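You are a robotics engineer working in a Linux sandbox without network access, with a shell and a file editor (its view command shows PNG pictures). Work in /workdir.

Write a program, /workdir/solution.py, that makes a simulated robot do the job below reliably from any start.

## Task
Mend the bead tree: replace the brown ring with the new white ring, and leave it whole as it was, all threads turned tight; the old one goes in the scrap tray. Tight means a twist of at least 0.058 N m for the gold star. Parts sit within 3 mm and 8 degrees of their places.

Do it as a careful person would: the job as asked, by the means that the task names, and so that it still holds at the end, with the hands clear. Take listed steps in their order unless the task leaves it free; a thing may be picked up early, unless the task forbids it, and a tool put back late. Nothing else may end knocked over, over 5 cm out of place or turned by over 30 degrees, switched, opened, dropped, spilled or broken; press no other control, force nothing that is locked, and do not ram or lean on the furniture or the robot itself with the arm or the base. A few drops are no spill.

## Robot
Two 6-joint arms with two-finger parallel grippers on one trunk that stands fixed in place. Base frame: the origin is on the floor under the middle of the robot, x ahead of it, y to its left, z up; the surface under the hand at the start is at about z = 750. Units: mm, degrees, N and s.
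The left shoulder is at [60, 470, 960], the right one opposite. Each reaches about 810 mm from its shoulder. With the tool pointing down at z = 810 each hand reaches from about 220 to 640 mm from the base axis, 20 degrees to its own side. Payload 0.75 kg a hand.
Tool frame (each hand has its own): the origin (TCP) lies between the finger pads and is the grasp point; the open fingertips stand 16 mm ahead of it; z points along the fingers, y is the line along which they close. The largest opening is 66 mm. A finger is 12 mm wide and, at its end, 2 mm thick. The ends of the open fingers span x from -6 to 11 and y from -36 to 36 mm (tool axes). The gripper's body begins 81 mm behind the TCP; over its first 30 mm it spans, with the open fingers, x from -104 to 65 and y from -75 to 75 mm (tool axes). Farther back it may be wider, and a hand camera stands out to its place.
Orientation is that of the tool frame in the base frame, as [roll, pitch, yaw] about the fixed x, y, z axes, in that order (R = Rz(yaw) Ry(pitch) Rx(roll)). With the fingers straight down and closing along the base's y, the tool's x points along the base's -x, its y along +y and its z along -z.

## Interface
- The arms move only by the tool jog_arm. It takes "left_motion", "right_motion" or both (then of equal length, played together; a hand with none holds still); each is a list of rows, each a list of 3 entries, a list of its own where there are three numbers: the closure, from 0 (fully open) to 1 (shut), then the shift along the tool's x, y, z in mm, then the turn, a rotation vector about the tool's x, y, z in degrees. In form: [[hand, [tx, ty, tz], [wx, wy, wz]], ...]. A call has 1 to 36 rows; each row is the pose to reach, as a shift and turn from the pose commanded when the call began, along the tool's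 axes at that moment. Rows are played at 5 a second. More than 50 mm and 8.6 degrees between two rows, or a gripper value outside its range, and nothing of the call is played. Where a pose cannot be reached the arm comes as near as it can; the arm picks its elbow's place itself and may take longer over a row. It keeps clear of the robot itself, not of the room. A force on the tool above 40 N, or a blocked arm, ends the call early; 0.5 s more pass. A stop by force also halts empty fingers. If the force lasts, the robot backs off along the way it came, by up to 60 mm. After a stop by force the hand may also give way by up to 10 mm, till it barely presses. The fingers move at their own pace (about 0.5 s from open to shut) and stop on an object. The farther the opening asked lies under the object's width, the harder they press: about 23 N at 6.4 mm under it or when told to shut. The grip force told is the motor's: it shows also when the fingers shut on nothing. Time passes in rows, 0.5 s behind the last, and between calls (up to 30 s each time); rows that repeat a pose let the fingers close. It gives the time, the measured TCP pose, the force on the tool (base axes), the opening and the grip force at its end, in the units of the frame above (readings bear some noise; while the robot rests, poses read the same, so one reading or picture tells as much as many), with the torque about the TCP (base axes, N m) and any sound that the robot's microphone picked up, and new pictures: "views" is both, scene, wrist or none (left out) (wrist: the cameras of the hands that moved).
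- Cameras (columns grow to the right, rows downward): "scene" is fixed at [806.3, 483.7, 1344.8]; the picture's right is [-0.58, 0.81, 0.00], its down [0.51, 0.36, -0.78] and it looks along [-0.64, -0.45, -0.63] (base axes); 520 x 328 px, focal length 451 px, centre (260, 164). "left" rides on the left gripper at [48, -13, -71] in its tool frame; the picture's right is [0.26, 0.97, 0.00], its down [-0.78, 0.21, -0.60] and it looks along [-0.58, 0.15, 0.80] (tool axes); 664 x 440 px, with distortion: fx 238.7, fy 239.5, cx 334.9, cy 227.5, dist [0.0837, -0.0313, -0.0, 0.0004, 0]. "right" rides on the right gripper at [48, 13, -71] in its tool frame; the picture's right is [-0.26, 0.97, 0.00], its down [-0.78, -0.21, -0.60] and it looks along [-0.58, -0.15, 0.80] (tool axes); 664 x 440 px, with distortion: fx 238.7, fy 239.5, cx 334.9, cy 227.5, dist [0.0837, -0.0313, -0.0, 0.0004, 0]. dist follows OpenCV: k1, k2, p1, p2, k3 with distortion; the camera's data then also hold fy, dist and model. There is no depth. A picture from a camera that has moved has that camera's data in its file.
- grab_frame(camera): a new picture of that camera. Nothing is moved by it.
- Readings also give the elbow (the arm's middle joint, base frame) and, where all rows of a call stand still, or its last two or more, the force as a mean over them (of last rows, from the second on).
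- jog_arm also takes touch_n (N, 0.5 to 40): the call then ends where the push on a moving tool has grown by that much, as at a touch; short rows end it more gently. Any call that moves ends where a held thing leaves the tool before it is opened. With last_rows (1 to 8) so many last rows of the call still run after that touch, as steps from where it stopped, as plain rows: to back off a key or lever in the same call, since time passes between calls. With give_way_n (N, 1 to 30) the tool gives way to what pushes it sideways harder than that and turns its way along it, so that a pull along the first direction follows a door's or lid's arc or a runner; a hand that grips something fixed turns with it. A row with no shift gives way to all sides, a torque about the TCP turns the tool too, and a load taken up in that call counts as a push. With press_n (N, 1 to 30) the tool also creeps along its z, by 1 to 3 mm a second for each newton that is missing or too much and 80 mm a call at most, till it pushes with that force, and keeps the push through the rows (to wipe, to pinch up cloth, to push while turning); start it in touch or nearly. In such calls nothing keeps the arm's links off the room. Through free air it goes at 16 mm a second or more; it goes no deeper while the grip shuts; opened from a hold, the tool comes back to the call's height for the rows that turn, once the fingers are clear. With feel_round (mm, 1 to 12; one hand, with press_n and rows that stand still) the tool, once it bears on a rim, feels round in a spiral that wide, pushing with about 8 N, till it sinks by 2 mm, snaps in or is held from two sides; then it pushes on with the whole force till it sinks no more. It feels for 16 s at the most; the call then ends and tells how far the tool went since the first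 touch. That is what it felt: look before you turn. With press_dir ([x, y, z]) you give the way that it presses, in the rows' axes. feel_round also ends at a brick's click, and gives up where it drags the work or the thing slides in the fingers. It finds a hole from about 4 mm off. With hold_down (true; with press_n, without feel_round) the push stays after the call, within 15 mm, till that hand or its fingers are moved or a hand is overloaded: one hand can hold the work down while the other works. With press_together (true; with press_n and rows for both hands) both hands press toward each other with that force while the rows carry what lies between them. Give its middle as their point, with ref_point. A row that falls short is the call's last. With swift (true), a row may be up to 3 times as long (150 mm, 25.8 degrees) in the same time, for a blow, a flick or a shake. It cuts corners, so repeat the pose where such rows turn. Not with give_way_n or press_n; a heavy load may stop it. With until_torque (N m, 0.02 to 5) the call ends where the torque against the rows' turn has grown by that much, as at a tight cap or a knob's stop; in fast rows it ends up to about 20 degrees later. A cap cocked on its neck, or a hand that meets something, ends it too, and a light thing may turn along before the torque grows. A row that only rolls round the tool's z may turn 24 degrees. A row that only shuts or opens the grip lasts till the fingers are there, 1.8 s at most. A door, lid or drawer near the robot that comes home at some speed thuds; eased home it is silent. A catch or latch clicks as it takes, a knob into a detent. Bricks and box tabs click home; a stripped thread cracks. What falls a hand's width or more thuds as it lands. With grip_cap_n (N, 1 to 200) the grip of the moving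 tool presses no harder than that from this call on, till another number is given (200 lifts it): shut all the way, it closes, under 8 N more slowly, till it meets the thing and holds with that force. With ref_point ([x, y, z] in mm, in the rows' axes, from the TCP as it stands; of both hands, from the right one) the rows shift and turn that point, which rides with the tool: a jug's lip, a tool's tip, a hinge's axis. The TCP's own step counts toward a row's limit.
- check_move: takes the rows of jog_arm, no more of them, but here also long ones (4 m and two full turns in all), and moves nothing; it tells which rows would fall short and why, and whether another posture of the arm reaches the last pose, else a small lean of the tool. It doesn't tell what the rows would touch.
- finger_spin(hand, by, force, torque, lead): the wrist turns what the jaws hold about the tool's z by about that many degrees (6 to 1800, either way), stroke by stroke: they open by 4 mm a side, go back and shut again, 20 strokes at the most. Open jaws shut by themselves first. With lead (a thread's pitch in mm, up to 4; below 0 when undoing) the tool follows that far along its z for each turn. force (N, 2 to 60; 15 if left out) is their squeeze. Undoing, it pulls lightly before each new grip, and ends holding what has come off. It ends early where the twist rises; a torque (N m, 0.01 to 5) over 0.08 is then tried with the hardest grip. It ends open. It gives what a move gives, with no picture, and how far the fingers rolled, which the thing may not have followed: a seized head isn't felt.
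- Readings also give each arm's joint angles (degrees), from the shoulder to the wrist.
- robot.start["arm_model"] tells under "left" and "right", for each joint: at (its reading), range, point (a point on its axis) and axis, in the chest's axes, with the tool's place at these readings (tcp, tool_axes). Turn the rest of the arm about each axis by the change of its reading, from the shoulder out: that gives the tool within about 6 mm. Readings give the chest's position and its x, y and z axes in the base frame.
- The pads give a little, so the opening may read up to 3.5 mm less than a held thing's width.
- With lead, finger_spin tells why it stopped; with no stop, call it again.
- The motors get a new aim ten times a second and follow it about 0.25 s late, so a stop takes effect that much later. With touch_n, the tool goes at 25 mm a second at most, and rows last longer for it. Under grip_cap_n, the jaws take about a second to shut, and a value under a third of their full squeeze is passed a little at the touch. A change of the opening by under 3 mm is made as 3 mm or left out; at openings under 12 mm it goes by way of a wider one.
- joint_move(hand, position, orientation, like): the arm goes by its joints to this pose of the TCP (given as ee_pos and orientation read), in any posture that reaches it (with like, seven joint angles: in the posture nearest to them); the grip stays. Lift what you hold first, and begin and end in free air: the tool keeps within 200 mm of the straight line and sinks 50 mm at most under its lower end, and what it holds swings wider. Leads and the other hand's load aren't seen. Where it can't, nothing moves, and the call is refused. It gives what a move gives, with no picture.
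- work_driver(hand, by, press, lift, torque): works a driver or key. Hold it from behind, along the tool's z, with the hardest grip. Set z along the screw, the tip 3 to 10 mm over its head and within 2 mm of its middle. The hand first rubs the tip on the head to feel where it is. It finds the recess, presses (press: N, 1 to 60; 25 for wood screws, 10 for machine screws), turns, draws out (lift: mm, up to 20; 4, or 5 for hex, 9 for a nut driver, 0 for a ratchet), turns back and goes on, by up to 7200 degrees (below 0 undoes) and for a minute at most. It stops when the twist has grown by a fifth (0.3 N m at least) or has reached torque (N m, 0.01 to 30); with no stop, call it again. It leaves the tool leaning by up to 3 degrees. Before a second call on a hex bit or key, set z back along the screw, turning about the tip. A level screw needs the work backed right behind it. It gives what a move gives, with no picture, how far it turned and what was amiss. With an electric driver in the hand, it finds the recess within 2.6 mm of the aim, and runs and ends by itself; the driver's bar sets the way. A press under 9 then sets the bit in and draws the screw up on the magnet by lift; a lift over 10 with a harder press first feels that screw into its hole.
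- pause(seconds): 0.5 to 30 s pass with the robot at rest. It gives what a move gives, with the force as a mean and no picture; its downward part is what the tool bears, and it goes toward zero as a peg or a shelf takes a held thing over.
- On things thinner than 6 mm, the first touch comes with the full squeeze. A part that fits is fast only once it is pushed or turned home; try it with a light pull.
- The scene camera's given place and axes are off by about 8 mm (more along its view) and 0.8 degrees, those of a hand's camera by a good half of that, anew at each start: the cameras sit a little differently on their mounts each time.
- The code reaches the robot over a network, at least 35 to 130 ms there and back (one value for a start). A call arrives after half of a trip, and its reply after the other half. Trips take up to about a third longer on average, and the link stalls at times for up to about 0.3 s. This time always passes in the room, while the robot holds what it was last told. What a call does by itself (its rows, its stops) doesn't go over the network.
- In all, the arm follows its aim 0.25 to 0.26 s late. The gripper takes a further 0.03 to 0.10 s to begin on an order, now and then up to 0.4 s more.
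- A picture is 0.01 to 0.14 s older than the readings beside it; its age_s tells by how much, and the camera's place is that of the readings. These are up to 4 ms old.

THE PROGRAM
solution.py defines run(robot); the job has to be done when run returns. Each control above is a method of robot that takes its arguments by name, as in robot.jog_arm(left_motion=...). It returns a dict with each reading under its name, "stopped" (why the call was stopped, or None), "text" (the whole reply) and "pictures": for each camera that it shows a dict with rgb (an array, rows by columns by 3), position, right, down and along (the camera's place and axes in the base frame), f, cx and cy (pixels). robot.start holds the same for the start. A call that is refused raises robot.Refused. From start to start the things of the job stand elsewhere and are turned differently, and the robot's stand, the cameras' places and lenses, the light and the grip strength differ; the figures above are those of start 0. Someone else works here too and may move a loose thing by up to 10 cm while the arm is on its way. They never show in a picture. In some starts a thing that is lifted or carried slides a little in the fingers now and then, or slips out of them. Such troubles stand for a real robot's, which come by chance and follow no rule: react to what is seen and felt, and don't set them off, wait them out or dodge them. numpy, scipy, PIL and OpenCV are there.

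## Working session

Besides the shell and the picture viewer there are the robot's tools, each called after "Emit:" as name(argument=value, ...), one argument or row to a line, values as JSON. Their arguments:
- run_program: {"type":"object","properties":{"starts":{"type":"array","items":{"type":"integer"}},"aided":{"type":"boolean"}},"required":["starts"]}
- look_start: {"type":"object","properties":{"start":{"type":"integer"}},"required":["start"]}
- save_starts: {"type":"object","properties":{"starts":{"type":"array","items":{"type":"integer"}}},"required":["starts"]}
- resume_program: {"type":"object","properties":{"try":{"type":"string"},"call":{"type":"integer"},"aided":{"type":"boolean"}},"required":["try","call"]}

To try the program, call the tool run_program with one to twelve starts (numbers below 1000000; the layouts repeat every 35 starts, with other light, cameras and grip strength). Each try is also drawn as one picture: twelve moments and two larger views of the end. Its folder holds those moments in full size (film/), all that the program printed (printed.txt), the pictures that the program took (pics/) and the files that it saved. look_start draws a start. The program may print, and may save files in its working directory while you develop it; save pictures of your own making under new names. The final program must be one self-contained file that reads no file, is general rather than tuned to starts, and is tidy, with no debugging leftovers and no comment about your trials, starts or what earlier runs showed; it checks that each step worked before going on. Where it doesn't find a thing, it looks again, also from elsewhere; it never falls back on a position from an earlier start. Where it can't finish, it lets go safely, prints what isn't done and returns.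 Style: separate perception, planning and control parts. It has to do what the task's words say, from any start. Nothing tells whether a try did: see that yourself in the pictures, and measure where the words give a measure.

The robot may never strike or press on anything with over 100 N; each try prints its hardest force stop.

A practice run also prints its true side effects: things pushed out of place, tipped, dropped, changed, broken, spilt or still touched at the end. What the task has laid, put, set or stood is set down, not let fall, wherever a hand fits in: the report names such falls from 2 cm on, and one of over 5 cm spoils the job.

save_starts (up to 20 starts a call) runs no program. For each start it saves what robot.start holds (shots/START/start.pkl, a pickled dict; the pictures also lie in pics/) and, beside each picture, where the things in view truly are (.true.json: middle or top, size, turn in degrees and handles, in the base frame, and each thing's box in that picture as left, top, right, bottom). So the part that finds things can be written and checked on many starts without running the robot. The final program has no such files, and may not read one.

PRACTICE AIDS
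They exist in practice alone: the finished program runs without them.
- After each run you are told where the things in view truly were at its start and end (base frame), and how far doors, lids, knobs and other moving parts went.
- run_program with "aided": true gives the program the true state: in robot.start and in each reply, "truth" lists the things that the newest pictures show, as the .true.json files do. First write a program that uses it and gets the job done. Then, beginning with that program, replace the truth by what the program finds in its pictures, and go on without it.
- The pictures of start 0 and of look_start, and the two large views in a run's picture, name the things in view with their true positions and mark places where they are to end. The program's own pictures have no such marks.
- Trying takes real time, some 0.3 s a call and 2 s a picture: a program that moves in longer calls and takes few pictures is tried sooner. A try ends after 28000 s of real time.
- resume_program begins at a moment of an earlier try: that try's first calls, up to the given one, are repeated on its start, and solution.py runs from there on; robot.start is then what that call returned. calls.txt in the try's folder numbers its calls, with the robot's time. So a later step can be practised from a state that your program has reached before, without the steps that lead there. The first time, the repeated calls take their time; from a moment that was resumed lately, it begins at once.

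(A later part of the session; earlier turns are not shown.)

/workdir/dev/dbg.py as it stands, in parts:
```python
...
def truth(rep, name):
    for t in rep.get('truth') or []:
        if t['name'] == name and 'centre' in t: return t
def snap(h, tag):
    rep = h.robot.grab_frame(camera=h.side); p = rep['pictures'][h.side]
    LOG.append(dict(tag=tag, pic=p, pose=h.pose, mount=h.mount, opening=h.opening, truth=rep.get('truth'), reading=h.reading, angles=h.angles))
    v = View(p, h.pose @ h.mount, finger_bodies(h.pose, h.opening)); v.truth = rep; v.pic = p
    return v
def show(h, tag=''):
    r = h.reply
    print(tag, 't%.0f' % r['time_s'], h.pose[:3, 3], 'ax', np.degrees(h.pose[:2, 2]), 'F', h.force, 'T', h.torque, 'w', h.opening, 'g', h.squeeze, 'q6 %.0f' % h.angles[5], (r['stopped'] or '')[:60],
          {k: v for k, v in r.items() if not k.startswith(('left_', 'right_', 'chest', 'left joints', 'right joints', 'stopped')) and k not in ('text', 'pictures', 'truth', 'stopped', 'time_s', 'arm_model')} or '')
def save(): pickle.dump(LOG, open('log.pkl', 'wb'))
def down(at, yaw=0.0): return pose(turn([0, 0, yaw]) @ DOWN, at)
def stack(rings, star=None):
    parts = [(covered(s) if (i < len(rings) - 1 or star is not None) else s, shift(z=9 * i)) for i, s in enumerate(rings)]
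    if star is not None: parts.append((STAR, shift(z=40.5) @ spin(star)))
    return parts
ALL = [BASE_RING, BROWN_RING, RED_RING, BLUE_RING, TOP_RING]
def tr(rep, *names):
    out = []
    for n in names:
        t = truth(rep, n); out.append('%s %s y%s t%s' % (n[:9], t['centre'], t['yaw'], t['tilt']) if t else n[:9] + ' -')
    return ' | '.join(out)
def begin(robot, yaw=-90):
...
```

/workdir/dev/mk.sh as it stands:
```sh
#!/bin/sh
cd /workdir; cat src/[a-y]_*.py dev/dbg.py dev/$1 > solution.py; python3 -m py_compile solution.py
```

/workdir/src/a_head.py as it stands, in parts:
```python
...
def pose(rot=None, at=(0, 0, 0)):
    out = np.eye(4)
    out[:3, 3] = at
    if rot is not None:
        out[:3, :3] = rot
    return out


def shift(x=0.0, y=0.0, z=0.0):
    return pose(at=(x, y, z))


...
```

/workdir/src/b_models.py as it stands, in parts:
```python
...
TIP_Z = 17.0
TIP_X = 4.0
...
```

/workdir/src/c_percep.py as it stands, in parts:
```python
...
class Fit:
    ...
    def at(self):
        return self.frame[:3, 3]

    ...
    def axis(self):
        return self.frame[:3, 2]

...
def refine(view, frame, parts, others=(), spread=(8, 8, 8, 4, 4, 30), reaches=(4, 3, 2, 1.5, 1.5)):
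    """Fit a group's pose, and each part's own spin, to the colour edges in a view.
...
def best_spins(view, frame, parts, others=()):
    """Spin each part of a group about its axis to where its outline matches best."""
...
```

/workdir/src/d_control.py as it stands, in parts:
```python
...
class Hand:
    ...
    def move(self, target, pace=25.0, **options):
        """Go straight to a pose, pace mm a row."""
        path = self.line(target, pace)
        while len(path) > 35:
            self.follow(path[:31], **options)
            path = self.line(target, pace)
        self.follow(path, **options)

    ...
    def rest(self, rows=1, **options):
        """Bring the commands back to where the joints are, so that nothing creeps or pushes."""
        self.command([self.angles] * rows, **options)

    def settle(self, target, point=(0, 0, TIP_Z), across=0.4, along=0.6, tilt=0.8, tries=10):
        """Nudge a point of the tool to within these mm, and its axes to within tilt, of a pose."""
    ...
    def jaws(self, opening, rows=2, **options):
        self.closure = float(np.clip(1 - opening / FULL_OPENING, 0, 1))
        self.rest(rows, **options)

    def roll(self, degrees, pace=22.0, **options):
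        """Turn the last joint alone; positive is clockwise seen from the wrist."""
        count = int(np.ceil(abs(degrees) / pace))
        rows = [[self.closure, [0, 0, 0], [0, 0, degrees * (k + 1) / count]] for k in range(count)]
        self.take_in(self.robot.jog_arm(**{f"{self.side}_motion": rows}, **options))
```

Emit:
run_program(
  starts=[1],
  aided=true,
)

```text
start 1: the program ran to its end; ended at 92 s after 35 calls; force stops 0; side effects: none; picture: runs/009_start1/film.png
truly, at the start (base frame, mm): large green bead ring middle [390.0, 70.0, 788.0], turned -90.0 degrees; white ring middle [250.0, 236.0, 754.0], turned 118.0 degrees; red bead ring middle [390.0, 70.0, 806.0], turned -90.0 degrees; blue bead ring middle [390.0, 70.0, 815.0], turned -90.0 degrees; small green bead ring middle [390.0, 70.0, 824.0], turned -90.0 degrees; gold star middle [390.0, 70.0, 845.0], turned -90.0 degrees; brown ring middle [390.0, 70.0, 797.0], turned -90.0 degrees; scrap tray top [310.0, -80.0, 754.0], turned -90.0 degrees; tare key middle [494.0, 309.0, 768.0], slid to -0.0 (shut 0.0, open 2.0); scrap tray middle [310.0, -80.0, 760.0], turned -90.0 degrees; black marble plinth middle [390.0, 70.0, 793.0], turned -90.0 degrees; steel weighing cup middle [560.0, 225.0, 770.0], turned -90.0 degrees; bead sorting dish middle [520.0, 120.0, 763.0], turned -90.0 degrees; gram scale middle [548.0, 350.0, 761.0], turned -90.0 degrees; bead spoon middle [485.0, -20.0, 757.0], turned -85.0 degrees; big-eye needle middle [634.0, -67.0, 860.0], turned -120.0 degrees
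truly, at the end (base frame, mm): large green bead ring middle [426.0, 52.0, 788.0], turned -85.0 degrees; white ring middle [250.0, 236.0, 754.0], turned 118.0 degrees; red bead ring middle [426.0, 52.0, 806.0], turned -86.0 degrees; blue bead ring middle [426.0, 52.0, 815.0], turned -86.0 degrees; small green bead ring middle [426.0, 52.0, 824.0], turned -86.0 degrees; gold star middle [426.0, 52.0, 845.0], turned -120.0 degrees; brown ring middle [426.0, 52.0, 797.0], turned -85.0 degrees; scrap tray top [310.0, -80.0, 754.0], turned -90.0 degrees; black marble plinth middle [426.0, 52.0, 793.0], turned -85.0 degrees; bead spoon middle [485.0, -20.0, 757.0], turned -85.0 degrees; bead sorting dish middle [520.0, 120.0, 763.0], turned -90.0 degrees; scrap tray middle [310.0, -80.0, 760.0], turned -90.0 degrees; steel weighing cup middle [560.0, 225.0, 770.0], turned -90.0 degrees; big-eye needle middle [634.0, -67.0, 860.0], turned -120.0 degrees; pearl stringing needle middle [642.0, -61.0, 831.0], turned -120.0 degrees; short darning needle middle [666.0, -15.0, 817.0], turned -120.0 degrees
truly, parts that move: tare key slides from 0 (shut) to 2 (open) mm: -0 at the start, -0 to -0 on the way, -0 at the end
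 3.41 -4.32] F [-8.1 10.3  8.6] T [-0.11  0.07 -0.15] w 5.5 g 32.5 q6 150  
      rel 11.0 plinth [401.0, 60.0, 793.0] -91.0 0
tq 0.11 t61 [403.8  64.8 853. ] ax [ 3.46 -4.63] F [-1.6  2.8  1.3] T [ 0.19  0.07 -0.15] w 5.9 g 32.3 q6 108 stopped in row 16 (left hand): the torque grew by the amount asked; the commanded pose is now the measured one {'stopped in row 16 (left hand)': 'the torque grew by the amount asked; the commanded pose is now the measured one'}
      rel -28.0 plinth [403.0, 59.0, 793.0] -93.0 0
   back t64 [406.7  62.9 852.8] ax [ 4.17 -5.44] F [-5.5  7.1 10.3] T [-0.04  0.21 -0.13] w 5.9 g 32.8 q6 138  
      rel -1.0 plinth [405.0, 57.0, 793.0] -91.0 0
tq 0.15 t71 [406.8  61.9 853.1] ax [ 4.04 -5.7 ] F [-2.2  2.7  0.7] T [ 0.27 -0.02 -0.2 ] w 6.3 g 33.4 q6 96 stopped in row 17 (left hand): the torque grew by the amount asked; the commanded pose is now the measured one {'stopped in row 17 (left hand)': 'the torque grew by the amount asked; the commanded pose is now the measured one'}
      rel -42.0 plinth [406.0, 56.0, 793.0] -92.0 0
   back t74 [411.   60.1 852.8] ax [ 5.   -6.56] F [-1.4  3.2 13.1] T [ 0.21  0.29 -0.24] w 5.9 g 33.0 q6 126  
      rel -14.0 plinth [410.0, 54.0, 793.0] -90.0 0
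tq 0.20 t80 [411.2  59.  852.8] ax [ 4.8  -6.87] F [-2.4  2.7  1.2] T [ 0.39 -0.02 -0.09] w 6.7 g 33.3 q6 87 stopped in row 15 (left hand): the torque grew by the amount asked; the commanded pose is now the measured one {'stopped in row 15 (left hand)': 'the torque grew by the amount asked; the commanded pose is now the measured one'}
      rel -50.0 plinth [411.0, 53.0, 793.0] -91.0 0
   back t82 [416.3  57.9 852.7] ax [ 5.72 -7.49] F [-5.4  7.3 11.6] T [ 0.21  0.13 -0.25] w 6.3 g 33.1 q6 117  
      rel -26.0 plinth [416.0, 53.0, 793.0] -87.0 0
tq 0.30 t88 [418.   55.7 852.8] ax [ 5.86 -8.19] F [-1.2  2.6  1.5] T [ 0.41  0.01 -0.11] w 6.7 g 33.0 q6 79 stopped in row 15 (left hand): the torque grew by the amount asked; the commanded pose is now the measured one {'stopped in row 15 (left hand)': 'the torque grew by the amount asked; the commanded pose is now the measured one'}
      rel -58.0 plinth [419.0, 50.0, 793.0] -91.0 0
   back t90 [425.3  55.7 852.6] ax [ 6.9  -8.81] F [-4.3  8.  12.7] T [ 0.67  0.4  -0.31] w 7.0 g 33.5 q6 108  
      rel -36.0 plinth [426.0, 52.0, 793.0] -85.0 0
open t91 [423.3  54.6 842.1] ax [ 6.1  -8.55] F [-0.8  2.4  2.2] T [ 0.19 -0.01 -0.15] w 44.8 g 0.1 q6 109  
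      rel -35.0 plinth [426.0, 52.0, 793.0] -85.0 0
```

```bash
cd /workdir; head -28 $(ls -d runs/*/ | tail -1)printed.txt | cut -c1-330
```

```text
mount [ 47.89 -11.07 -70.3 ] 0.9535714285714286
True [392.18  75.85 855.43]
 t15 [393.   75.1 855.5] ax [ 0.14 -0.  ] F [ 5.1 -7.2  0.9] T [0.16 0.06 0.1 ] w 45.1 g 0.0 q6 140  
shut t16 [392.8  75.1 855.4] ax [ 0.04 -0.11] F [ 0.3 -2.1  0. ] T [-0.03 -0.12  0.04] w 5.5 g 33.0 q6 140  
press t19 [393.6  74.5 855.3] ax [ 0.44 -0.5 ] F [ 0.6 -0.2 13. ] T [0.34 0.19 0.06] w 5.5 g 33.3 q6 140  
      rel 0.0 plinth [391.0, 69.0, 793.0] -90.0 0
undo t21 [393.9  74.3 855.2] ax [ 0.73 -0.6 ] F [-4.5  6.  13.5] T [ 0.18  0.29 -0.11] w 5.5 g 33.0 q6 165  
      rel 24.0 plinth [391.0, 69.0, 793.0] -90.0 0
tq 0.02 t26 [394.1  73.6 855. ] ax [ 0.76 -0.73] F [ 1.9 -2.   0.4] T [-0.02 -0.14 -0.16] w 5.5 g 32.9 q6 131 stopped in row 13 (left hand): the torque grew by the amount asked; the commanded pose is now the measured one {'stopped in row 13 (left hand)': 'the torque grew by the amount asked; the commanded pose is now the measure
      rel -9.0 plinth [392.0, 68.0, 793.0] -90.0 0
   back t29 [395.3  72.8 855.2] ax [ 1.3  -1.33] F [-8.4  9.2  7.4] T [-0.2  -0.14 -0.18] w 5.5 g 33.1 q6 161  
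      rel 20.0 plinth [393.0, 67.0, 793.0] -90.0 0
tq 0.04 t35 [396.   72.4 854.7] ax [ 1.42 -1.67] F [ 2.3 -2.6  1.4] T [ 0.02 -0.02 -0.2 ] w 5.5 g 33.7 q6 126 stopped in row 13 (left hand): the torque grew by the amount asked; the commanded pose is now the measured one {'stopped in row 13 (left hand)': 'the torque grew by the amount asked; the commanded pose is now the measure
      rel -13.0 plinth [394.0, 67.0, 793.0] -91.0 0
   back t37 [397.8  70.5 854.6] ax [ 2.03 -2.39] F [-1.5  2.3 13.7] T [ 0.23  0.29 -0.14] w 5.5 g 32.6 q6 156  
      rel 17.0 plinth [396.0, 65.0, 793.0] -91.0 0
tq 0.06 t43 [398.1  70.  854.3] ax [ 2.14 -2.73] F [ 1.9 -3.   1.6] T [ 0.05  0.   -0.19] w 5.5 g 32.6 q6 123 stopped in row 12 (left hand): the torque grew by the amount asked; the commanded pose is now the measured one {'stopped in row 12 (left hand)': 'the torque grew by the amount asked; the commanded pose is now the measure
      rel -15.0 plinth [397.0, 65.0, 793.0] -91.0 0
   back t45 [400.1  68.5 853.9] ax [ 2.64 -3.4 ] F [-8.2 10.6  9.7] T [-0.06  0.04 -0.15] w 5.5 g 32.9 q6 153  
      rel 14.0 plinth [398.0, 63.0, 793.0] -91.0 0
tq 0.08 t52 [401.   67.6 853.7] ax [ 2.82 -3.68] F [ 1.7 -4.1  0.6] T [ 0.12  0.08 -0.21] w 5.5 g 33.3 q6 120 stopped in row 13 (left hand): the torque grew by the amount asked; the commanded pose is now the measured one {'stopped in row 13 (left hand)': 'the torque grew by the amount asked; the commanded pose is now the measure
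      rel -18.0 plinth [399.0, 62.0, 793.0] -92.0 0
   back t54 [403.   65.7 853.2] ax [ 3.41 -4.32] F [-8.1 10.3  8.6] T [-0.11  0.07 -0.15] w 5.5 g 32.5 q6 150  
      rel 11.0 plinth [401.0, 60.0, 793.0] -91.0 0
tq 0.11 t61 [403.8  64.8 853. ] ax [ 3.46 -4.63] F [-1.6  2.8  1.3] T [ 0.19  0.07 -0.15] w 5.9 g 32.3 q6 108 stopped in row 16 (left hand): the torque grew by the amount asked; the commanded pose is now the measured one {'stopped in row 16 (left hand)': 'the torque grew by the amount asked; the commanded pose is now the measure
      rel -28.0 plinth [403.0, 59.0, 793.0] -93.0 0
   back t64 [406.7  62.9 852.8] ax [ 4.17 -5.44] F [-5.5  7.1 10.3] T [-0.04  0.21 -0.13] w 5.9 g 32.8 q6 138  
      rel -1.0 plinth [405.0, 57.0, 793.0] -91.0 0
```

```bash
cd /workdir; sed -i "s/^    print(tag, 't%.0f' % r\['time_s'\], h.pose\[:3, 3\], \(.*\)r\['stopped'\] or '',/    print(tag, 't%.0f' % r['time_s'], h.pose[:3, 3], \1(r['stopped'] or '')[:60],/; s/'left joints', 'right joints'))/'left joints', 'right joints', 'stopped'))/" dev/dbg.py
cat > dev/e7.py <<'E'
def run(robot):
    try: go(robot)
    finally: save()
def retrack(h, r, parts=None, tag='t', others=()):
    v = snap(h, tag); parts = parts or r.parts
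    return refine(v, r.frame, parts, others)
def go(robot):
    h, r = begin(robot, -90); tree = r.frame
    goal = down(tree[:3, 3] + [0, 0, 40.5 + 15 + TIP_Z], -90)
    h.move(shift(z=25) @ goal); h.move(goal, 6); h.settle(goal)
    for k in range(26):
        h.jaws(0, 3); h.roll(-180)
        z0 = h.pose[2, 3]; s0 = tr(h.reply, 'gold star')
        if k >= 3:
            here = h.pose; h.move(shift(z=3) @ here, 1.5)
            print(k, s0, 'lift %.1f' % (h.pose[2, 3] - z0), tr(h.reply, 'gold star', 'black marble plinth'))
            if truth(h.reply, 'gold star')['centre'][2] - truth(h.reply, 'black marble plinth')['centre'][2] > 53.5 + .4 * (k + 1): break
            h.move(here, 1.5)
        h.jaws(45); h.roll(180)
        goal = shift(z=.37) @ goal
        if k % 3 == 2:
            r = retrack(h, r, r.parts[:5], 'stroke%d' % k); goal[:2, 3] = r.at[:2]
        h.settle(goal, across=.6, along=1)
    snap(h, 'free'); h.move(shift(z=12) @ h.pose, 3); snap(h, 'lifted'); print(tr(h.reply, 'gold star'))
    spot = tree[:3, 3] + [-40, 120, 0]; table = tree[2, 3] - 38.5
    h.move(down([*spot[:2], 880], 90)); snap(h, 'star over table')
    h.move(down([*spot[:2], table + 15 + TIP_Z + 8], 90), 12); snap(h, 'star low')
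    for i in range(6):
        h.move(shift(z=-2) @ h.pose); print('%.1f' % (h.pose[2, 3] - table), h.force, tr(h.reply, 'gold star'))
    h.jaws(40); print(tr(h.reply, 'gold star')); snap(h, 'star stood'); h.move(shift(z=30) @ h.pose, 6); snap(h, 'star stood 2')
    h.roll(60); snap(h, 'star stood 3'); h.roll(30); snap(h, 'star stood 4')
    rings = list(ALL)
    for n, name in enumerate(['small green bead ring', 'blue bead ring', 'red bead ring', 'brown ring']):
        ring = rings[-1]
        h.move(down([*h.pose[:2, 3], 890])); h.jaws(min(66, ring.width + 14)); h.move(down([*(r.at[:2] + [TIP_X, 0]), 890]))
        h.move(down(r.at + [TIP_X, 0, 48 + TIP_Z + 5])); h.rest()
        v = snap(h, 'over ' + name); parts = stack(rings); r = refine(v, r.frame, best_spins(v, r.frame, parts)); print(name, r.at, np.degrees(r.axis[:2]), r.match)
        goal = down(r.at + [TIP_X, 0, 9 * (len(rings) - 1) - 2.5 + TIP_Z])
        h.move(goal, 6); print(h.settle(goal)); h.rest(); show(h); snap(h, 'at ' + name)
        h.jaws(0, 3); show(h, 'shut'); print(tr(h.reply, name, 'black marble plinth')); snap(h, 'grip ' + name)
        h.move(down(r.at + [TIP_X, 0, 48 + TIP_Z + 12]), 3); show(h, 'lifted'); print(tr(h.reply, name, 'black marble plinth')); snap(h, 'lift ' + name)
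        rings.pop(); spot = tree[:3, 3] + [[-100, 70, 0], [-100, 0, 0], [-110, -65, 0], [40, 130, 0]][n]
        h.move(down([*spot[:2], 880])); snap(h, 'carry ' + name); h.move(down([*spot[:2], table + 2 + TIP_Z + 4]), 10)
        for i in range(4):
            h.move(shift(z=-2) @ h.pose); print('%.1f' % (h.pose[2, 3] - table), h.force, tr(h.reply, name))
        h.jaws(min(66, ring.width + 14)); h.move(shift(z=20) @ h.pose, 6); snap(h, 'laid ' + name)
    h.move(down([*h.pose[:2, 3], 890])); h.move(down([*r.at[:2], 890])); h.move(down([*r.at[:2], 860])); snap(h, 'rod')
    h.move(down([*(r.at[:2] - [35, 0]), 830])); snap(h, 'rod side')
E
dev/mk.sh e7.py
```

```text
(no output)
```

Emit:
run_program(
  starts=[1],
  aided=true,
)

```text
start 1: the program crashed; ended at 361 s after 327 calls; force stops 0; side effects: none; picture: runs/010_start1/film.png
truly, at the start (base frame, mm): large green bead ring middle [390.0, 70.0, 788.0], turned -90.0 degrees; white ring middle [250.0, 236.0, 754.0], turned 118.0 degrees; red bead ring middle [390.0, 70.0, 806.0], turned -90.0 degrees; blue bead ring middle [390.0, 70.0, 815.0], turned -90.0 degrees; small green bead ring middle [390.0, 70.0, 824.0], turned -90.0 degrees; gold star middle [390.0, 70.0, 845.0], turned -90.0 degrees; brown ring middle [390.0, 70.0, 797.0], turned -90.0 degrees; scrap tray top [310.0, -80.0, 754.0], turned -90.0 degrees; tare key middle [494.0, 309.0, 768.0], slid to -0.0 (shut 0.0, open 2.0); scrap tray middle [310.0, -80.0, 760.0], turned -90.0 degrees; black marble plinth middle [390.0, 70.0, 793.0], turned -90.0 degrees; steel weighing cup middle [560.0, 225.0, 770.0], turned -90.0 degrees; bead sorting dish middle [520.0, 120.0, 763.0], turned -90.0 degrees; gram scale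 middle [548.0, 350.0, 761.0], turned -90.0 degrees; bead spoon middle [485.0, -20.0, 757.0], turned -85.0 degrees; big-eye needle middle [634.0, -67.0, 860.0], turned -120.0 degrees
truly, at the end (base frame, mm): large green bead ring middle [391.0, 69.0, 788.0], turned -77.0 degrees; white ring middle [250.0, 236.0, 754.0], turned 118.0 degrees; red bead ring middle [391.0, 69.0, 806.0], turned -77.0 degrees; blue bead ring middle [391.0, 69.0, 815.0], turned -77.0 degrees; small green bead ring middle [391.0, 69.0, 824.0], turned -72.0 degrees; gold star middle [391.0, 70.0, 850.0], turned -92.0 degrees; brown ring middle [391.0, 69.0, 797.0], turned -77.0 degrees; scrap tray top [310.0, -80.0, 754.0], turned -90.0 degrees; black marble plinth middle [391.0, 69.0, 793.0], turned -76.0 degrees; bead sorting dish middle [520.0, 120.0, 763.0], turned -90.0 degrees; scrap tray middle [310.0, -80.0, 760.0], turned -90.0 degrees; bead spoon middle [485.0, -20.0, 757.0], turned -85.0 degrees; tare key middle [494.0, 309.0, 768.0], slid to -0.0 (shut 0.0, open 2.0); steel weighing cup middle [560.0, 225.0, 770.0], turned -90.0 degrees; big-eye needle middle [634.0, -67.0, 860.0], turned -120.0 degrees; gram scale middle [548.0, 350.0, 761.0], turned -90.0 degrees
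truly, parts that move: tare key slides from 0 (shut) to 2 (open) mm: -0 at the start, -0 to -0 on the way, -0 at the end
 y-76.0 t0
21 gold star [391.0, 69.0, 850.0] y-92.0 t0 lift 2.2 gold star [391.0, 69.0, 852.0] y-91.0 t0 | black mar [391.0, 69.0, 793.0] y-76.0 t0
22 gold star [391.0, 69.0, 850.0] y88.0 t0 lift 2.7 gold star [391.0, 70.0, 852.0] y88.0 t1 | black mar [391.0, 69.0, 793.0] y-76.0 t0
23 gold star [391.0, 69.0, 850.0] y-92.0 t1 lift 1.6 gold star [391.0, 69.0, 851.0] y-92.0 t1 | black mar [391.0, 69.0, 793.0] y-76.0 t0
24 gold star [391.0, 69.0, 850.0] y87.0 t1 lift 1.4 gold star [391.0, 70.0, 851.0] y88.0 t0 | black mar [391.0, 69.0, 793.0] y-76.0 t0
25 gold star [391.0, 69.0, 850.0] y-92.0 t1 lift 1.1 gold star [391.0, 70.0, 851.0] y-92.0 t1 | black mar [391.0, 69.0, 793.0] y-76.0 t0
gold star [391.0, 70.0, 850.0] y-92.0 t0
134.9 [-0.3  1.3 -4.2] gold star [391.0, 70.0, 850.0] y-92.0 t0
135.8 [ 1.1  0.5 -5. ] gold star [391.0, 70.0, 850.0] y-92.0 t0
136.1 [ 2.3 -2.6 -5.4] gold star [391.0, 70.0, 850.0] y-92.0 t0
137.1 [ 0.6  1.2 -4.4] gold star [391.0, 70.0, 850.0] y-92.0 t0
137.4 [-0.7  2.4 -3.9] gold star [391.0, 70.0, 850.0] y-92.0 t0
137.5 [ 0.6  1.1 -4.9] gold star [391.0, 70.0, 850.0] y-92.0 t0
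gold star [391.0, 70.0, 850.0] y-92.0 t0
small green bead ring [395.95  73.67 772.82] [-5.09 -2.23] 0.1834862385321101
Traceback (most recent call last):
  File "solution.py", line 755, in run
    try: go(robot)
         ~~^^^^^^^
  File "solution.py", line 792, in go
    h.move(goal, 6); print(h.settle(goal)); h.rest(); show(h); snap(h, 'at ' + name)
                           ~~~~~~~~^^^^^^
  File "solution.py", line 685, in settle
    self.follow(np.array([self.angles, self.angles + self.nudge(error, point)]))
    ~~~~~~~~~~~^^^^^^^^^^^^^^^^^^^^^^^^^^^^^^^^^^^^^^^^^^^^^^^^^^^^^^^^^^^^^^^^^
  File "solution.py", line 673, in follow
    self.command(aims, **options)
    ~~~~~~~~~~~~^^^^^^^^^^^^^^^^^
  File "solution.py", line 639, in command
    self.take_in(self.robot.jog_arm(**{f"{self.side}_motion": rows}, **options))
                 ~~~~~~~~~~~~~~~~~~^^^^^^^^^^^^^^^^^^^^^^^^^^^^^^^^^^^^^^^^^^^^
Refused: row 1 steps farther than a row can; nothing moved
```

```bash
cd /workdir; head -45 $(ls -d runs/*/ | tail -1)printed.txt | cut -c1-170
```

```text
mount [ 47.9  -11.05 -70.31] 0.9571428571428572
3 gold star [391.0, 69.0, 847.0] y-92.0 t0 lift 1.0 gold star [391.0, 68.0, 848.0] y-91.0 t0 | black mar [391.0, 69.0, 794.0] y-83.0 t0
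4 gold star [390.0, 69.0, 847.0] y87.0 t1 lift 0.1 gold star [389.0, 71.0, 847.0] y88.0 t0 | black mar [389.0, 71.0, 793.0] y-80.0 t0
5 gold star [391.0, 70.0, 847.0] y-93.0 t0 lift 0.1 gold star [391.0, 70.0, 847.0] y-92.0 t0 | black mar [391.0, 70.0, 793.0] y-80.0 t0
6 gold star [392.0, 70.0, 848.0] y87.0 t0 lift 0.0 gold star [392.0, 69.0, 848.0] y87.0 t0 | black mar [392.0, 69.0, 793.0] y-80.0 t0
7 gold star [391.0, 69.0, 848.0] y-93.0 t1 lift 0.5 gold star [390.0, 70.0, 849.0] y-93.0 t0 | black mar [390.0, 71.0, 793.0] y-79.0 t0
8 gold star [390.0, 70.0, 849.0] y87.0 t1 lift 0.1 gold star [389.0, 71.0, 849.0] y88.0 t1 | black mar [390.0, 71.0, 793.0] y-79.0 t1
9 gold star [392.0, 70.0, 849.0] y-92.0 t0 lift 0.5 gold star [392.0, 70.0, 849.0] y-92.0 t0 | black mar [391.0, 70.0, 793.0] y-79.0 t0
10 gold star [392.0, 69.0, 849.0] y88.0 t0 lift 0.4 gold star [391.0, 70.0, 849.0] y88.0 t0 | black mar [391.0, 70.0, 793.0] y-79.0 t0
11 gold star [392.0, 70.0, 850.0] y-93.0 t0 lift 0.2 gold star [391.0, 71.0, 850.0] y-92.0 t0 | black mar [391.0, 71.0, 793.0] y-78.0 t0
12 gold star [391.0, 71.0, 850.0] y88.0 t1 lift 0.9 gold star [391.0, 71.0, 851.0] y88.0 t1 | black mar [391.0, 71.0, 793.0] y-78.0 t0
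13 gold star [391.0, 70.0, 850.0] y-92.0 t1 lift 0.1 gold star [391.0, 70.0, 850.0] y-91.0 t1 | black mar [391.0, 71.0, 793.0] y-78.0 t0
14 gold star [391.0, 70.0, 850.0] y88.0 t1 lift 0.5 gold star [391.0, 70.0, 850.0] y89.0 t1 | black mar [391.0, 70.0, 793.0] y-78.0 t0
15 gold star [392.0, 69.0, 850.0] y-93.0 t1 lift 0.8 gold star [393.0, 67.0, 851.0] y-92.0 t1 | black mar [393.0, 68.0, 793.0] y-78.0 t0
16 gold star [391.0, 71.0, 850.0] y88.0 t0 lift 2.1 gold star [389.0, 72.0, 852.0] y88.0 t1 | black mar [390.0, 71.0, 793.0] y-78.0 t0
17 gold star [390.0, 69.0, 850.0] y-93.0 t0 lift 0.7 gold star [390.0, 70.0, 851.0] y-92.0 t0 | black mar [390.0, 69.0, 793.0] y-76.0 t0
18 gold star [390.0, 69.0, 850.0] y88.0 t0 lift 1.2 gold star [390.0, 70.0, 851.0] y88.0 t0 | black mar [390.0, 70.0, 793.0] y-76.0 t0
19 gold star [390.0, 70.0, 850.0] y-93.0 t1 lift 0.2 gold star [390.0, 70.0, 851.0] y-92.0 t1 | black mar [390.0, 70.0, 793.0] y-76.0 t0
20 gold star [391.0, 69.0, 850.0] y88.0 t0 lift 1.2 gold star [391.0, 69.0, 851.0] y89.0 t0 | black mar [390.0, 69.0, 793.0] y-76.0 t0
21 gold star [391.0, 69.0, 850.0] y-92.0 t0 lift 2.2 gold star [391.0, 69.0, 852.0] y-91.0 t0 | black mar [391.0, 69.0, 793.0] y-76.0 t0
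22 gold star [391.0, 69.0, 850.0] y88.0 t0 lift 2.7 gold star [391.0, 70.0, 852.0] y88.0 t1 | black mar [391.0, 69.0, 793.0] y-76.0 t0
23 gold star [391.0, 69.0, 850.0] y-92.0 t1 lift 1.6 gold star [391.0, 69.0, 851.0] y-92.0 t1 | black mar [391.0, 69.0, 793.0] y-76.0 t0
24 gold star [391.0, 69.0, 850.0] y87.0 t1 lift 1.4 gold star [391.0, 70.0, 851.0] y88.0 t0 | black mar [391.0, 69.0, 793.0] y-76.0 t0
25 gold star [391.0, 69.0, 850.0] y-92.0 t1 lift 1.1 gold star [391.0, 70.0, 851.0] y-92.0 t1 | black mar [391.0, 69.0, 793.0] y-76.0 t0
gold star [391.0, 70.0, 850.0] y-92.0 t0
134.9 [-0.3  1.3 -4.2] gold star [391.0, 70.0, 850.0] y-92.0 t0
135.8 [ 1.1  0.5 -5. ] gold star [391.0, 70.0, 850.0] y-92.0 t0
136.1 [ 2.3 -2.6 -5.4] gold star [391.0, 70.0, 850.0] y-92.0 t0
137.1 [ 0.6  1.2 -4.4] gold star [391.0, 70.0, 850.0] y-92.0 t0
137.4 [-0.7  2.4 -3.9] gold star [391.0, 70.0, 850.0] y-92.0 t0
137.5 [ 0.6  1.1 -4.9] gold star [391.0, 70.0, 850.0] y-92.0 t0
gold star [391.0, 70.0, 850.0] y-92.0 t0
small green bead ring [395.95  73.67 772.82] [-5.09 -2.23] 0.1834862385321101
Traceback (most recent call last):
  File "solution.py", line 755, in run
    try: go(robot)
         ~~^^^^^^^
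  File "solution.py", line 792, in go
    h.move(goal, 6); print(h.settle(goal)); h.rest(); show(h); snap(h, 'at ' + name)
                           ~~~~~~~~^^^^^^
  File "solution.py", line 685, in settle
```

```bash
cd /workdir; ls; ls runs dev src; cat src/a_head.py src/b_models.py
```

```text
__pycache__
dev
pics
runs
shots
solution.py
src
start0
tools_truth.py
dev:
an_fric.py
an_fric2.py
base.py
dbg.py
e1.py
e2.py
e3.py
e4.py
e5.py
e6.py
e7.py
fingerV.pkl
fit_fingers.py
fit_fingers2.py
fit_tree.py
fit_tree2.py
fit_tree3.py
geo.py
kin.py
lib.py
mk.sh
mont.py
p0.pkl
p1.pkl
t1.py

runs:
002_start1
004_start1
005_start1
005_start11
006_start1
007_start1
008_start1
009_start1
010_start1

src:
a_head.py
b_models.py
c_percep.py
d_control.py
"""Mend the bead tree: swap its brown ring for the new white one.

Units are mm and degrees.  A pose is a 4x4 matrix.  The file has four parts:
models of the things, perception, control of a hand, and the plan of the job.
"""
from dataclasses import dataclass, field, replace

import cv2
import numpy as np
from scipy.optimize import least_squares
from scipy.spatial import ConvexHull
from scipy.spatial.transform import Rotation

# ---------------------------------------------------------------------------
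# Geometry
# ---------------------------------------------------------------------------

UP = np.array([0.0, 0.0, 1.0])


def pose(rot=None, at=(0, 0, 0)):
    out = np.eye(4)
    out[:3, 3] = at
    if rot is not None:
        out[:3, :3] = rot
    return out


def shift(x=0.0, y=0.0, z=0.0):
    return pose(at=(x, y, z))


def turn(vector):
    """Rotation matrix of a rotation vector in degrees."""
    return Rotation.from_rotvec(np.array(vector, float), degrees=True).as_matrix()


def turn_of(rot):
    """Rotation vector in degrees of a rotation matrix."""
    return Rotation.from_matrix(rot[:3, :3]).as_rotvec(degrees=True)


def spin(degrees):
    return pose(turn([0, 0, degrees]))


def inverse(frame):
    return pose(frame[:3, :3].T, -frame[:3, :3].T @ frame[:3, 3])


def apply(frame, points):
    return np.asarray(points, float) @ frame[:3, :3].T + frame[:3, 3]


def unit(vectors):
    vectors = np.asarray(vectors, float)
    return vectors / np.maximum(np.linalg.norm(vectors, axis=-1, keepdims=True), 1e-9)


def angle_between(a, b):
    return float(np.degrees(np.arccos(np.clip(unit(a) @ unit(b), -1, 1))))


def aligning(a, b):
    """The least rotation that takes direction a to direction b."""
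    return turn(unit(np.cross(a, b)) * angle_between(a, b))


def circle(radius, count, z=0.0):
    a = np.arange(count) * 2 * np.pi / count
    return np.c_[radius * np.cos(a), radius * np.sin(a), np.full(count, z)]


def wrap(degrees, period=360.0):
    return (degrees + period / 2) % period - period / 2


# ---------------------------------------------------------------------------
# Models of the things
# ---------------------------------------------------------------------------

GREY, GREEN, RED, BLUE, GOLD, BROWN = range(6)
COLOURS = np.array([[100, 100, 100], [25, 100, 55], [150, 35, 45], [45, 75, 160],
                    [170, 140, 50], [95, 78, 58]], np.float32)
TINTS = COLOURS - COLOURS.mean(axis=1, keepdims=True)


class Hull:
    """A convex solid of one colour, given by its corners."""

    def __init__(self, corners, colour):
        hull = ConvexHull(corners)
        self.colour = colour
        self.middle = np.mean(corners, axis=0)
        self.radius = np.linalg.norm(corners - self.middle, axis=1).max()
        _, first, face = np.unique(hull.equations.round(4) + 0.0, axis=0,
                                   return_index=True, return_inverse=True)
        self.planes = hull.equations[first]
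        face = face.ravel()
        ends, sides = [], []
        for i, (triangle, neighbours) in enumerate(zip(hull.simplices, hull.neighbors)):
            for k, j in enumerate(neighbours):
                if i < j and face[i] != face[j]:
                    ends.append(corners[np.delete(triangle, k)])
                    sides.append((face[i], face[j]))
        self.edges, self.edge_faces = np.array(ends), np.array(sides)


def cylinder(radius, low, high, colour, sides=32):
    radius /= np.cos(np.pi / sides) ** (2 / 3)
    return Hull(np.vstack([circle(radius, sides, low), circle(radius, sides, high)]), colour)


@dataclass(eq=False)
class Shape:
    """A rigid thing made of equal balls and convex solids."""
    name: str
    hulls: list
    balls: np.ndarray = field(default_factory=lambda: np.zeros((0, 3)))
    ball_radius: float = 0.0
    ball_colour: int = GREY
    width: float = 0.0          # what the jaws close on
    period: float = 360.0       # it looks the same after this turn about its axis


RING_HEIGHT = 9.0
BEAD_RADIUS = 4.2
HOLE_RADIUS = 2.9


def bead_ring(name, beads, bead_circle, disc, colour):
    """A ring about its middle: beads round a gold disc whose wall and hole look dark."""
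    top = RING_HEIGHT / 2
    hulls = [cylinder(disc, top - 0.1, top, GOLD), cylinder(disc - 0.1, -top, top - 0.1, GREY, 16),
             cylinder(HOLE_RADIUS, top - 0.1, top + 0.02, GREY, 16)]
    return Shape(name, hulls, circle(bead_circle, beads), BEAD_RADIUS, colour,
                 2 * bead_circle + 7, 360 / beads)


BASE_RING = bead_ring("large green ring", 17, 24.93, 21.0, GREEN)
BROWN_RING = bead_ring("brown ring", 14, 20.93, 17.0, BROWN)
WHITE_RING = bead_ring("white ring", 14, 20.93, 17.0, GREY)
RED_RING = bead_ring("red ring", 11, 16.93, 13.0, RED)
BLUE_RING = bead_ring("blue ring", 8, 12.9, 9.0, BLUE)
TOP_RING = bead_ring("small green ring", 5, 9.16, 5.2, GREEN)


def covered(ring):
    """A ring as it looks under another part, with its disc in the dark."""
    return replace(ring, hulls=ring.hulls[1:2])


def gold_star(hub=7.0, hub_top=7.0, middle=18.5, outer=15.0, inner=7.0, half=3.0):
    """The star about the middle of its foot; the plate stands in the x-z plane."""
    def point(radius, degrees):
        return [radius * np.sin(np.radians(degrees)), middle + radius * np.cos(np.radians(degrees))]

    hulls = [cylinder(hub, 0.0, hub_top, GOLD)]
    for a in range(0, 360, 72):
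        kite = [point(-1.0, a), point(inner, a - 36), point(outer, a), point(inner, a + 36)]
        hulls.append(Hull(np.array([[x, y, z] for x, z in kite for y in (-half, half)]), GOLD))
    return Shape("gold star", hulls, width=2 * half, period=180.0)


STAR = gold_star()

# The end of the finger on the +y side, in the tool frame, with the jaws shut.
TIP_Z = 17.0
TIP_X = 4.0
FINGER_END = np.array([[5.05, 0, 0.07], [-5.0, 0, -0.07], [4.9, 1.84, 0.07], [-5.0, 1.84, -0.07],
                       [8.8, 1.88, -19.9], [-11.95, 1.88, -20.15], [8.8, 10.5, -19.9],
                       [-11.95, 10.5, -20.15]]) + [TIP_X, 0, TIP_Z]


def finger(side, length):
    tip, root = FINGER_END[:4], FINGER_END[4:]
    corners = np.vstack([tip, tip + (root - tip) * length / 20]) * [1, side, 1]
    return Shape("finger", [Hull(corners, GREY)])


FINGERS = {side: finger(side, 45.0) for side in (1, -1)}
```

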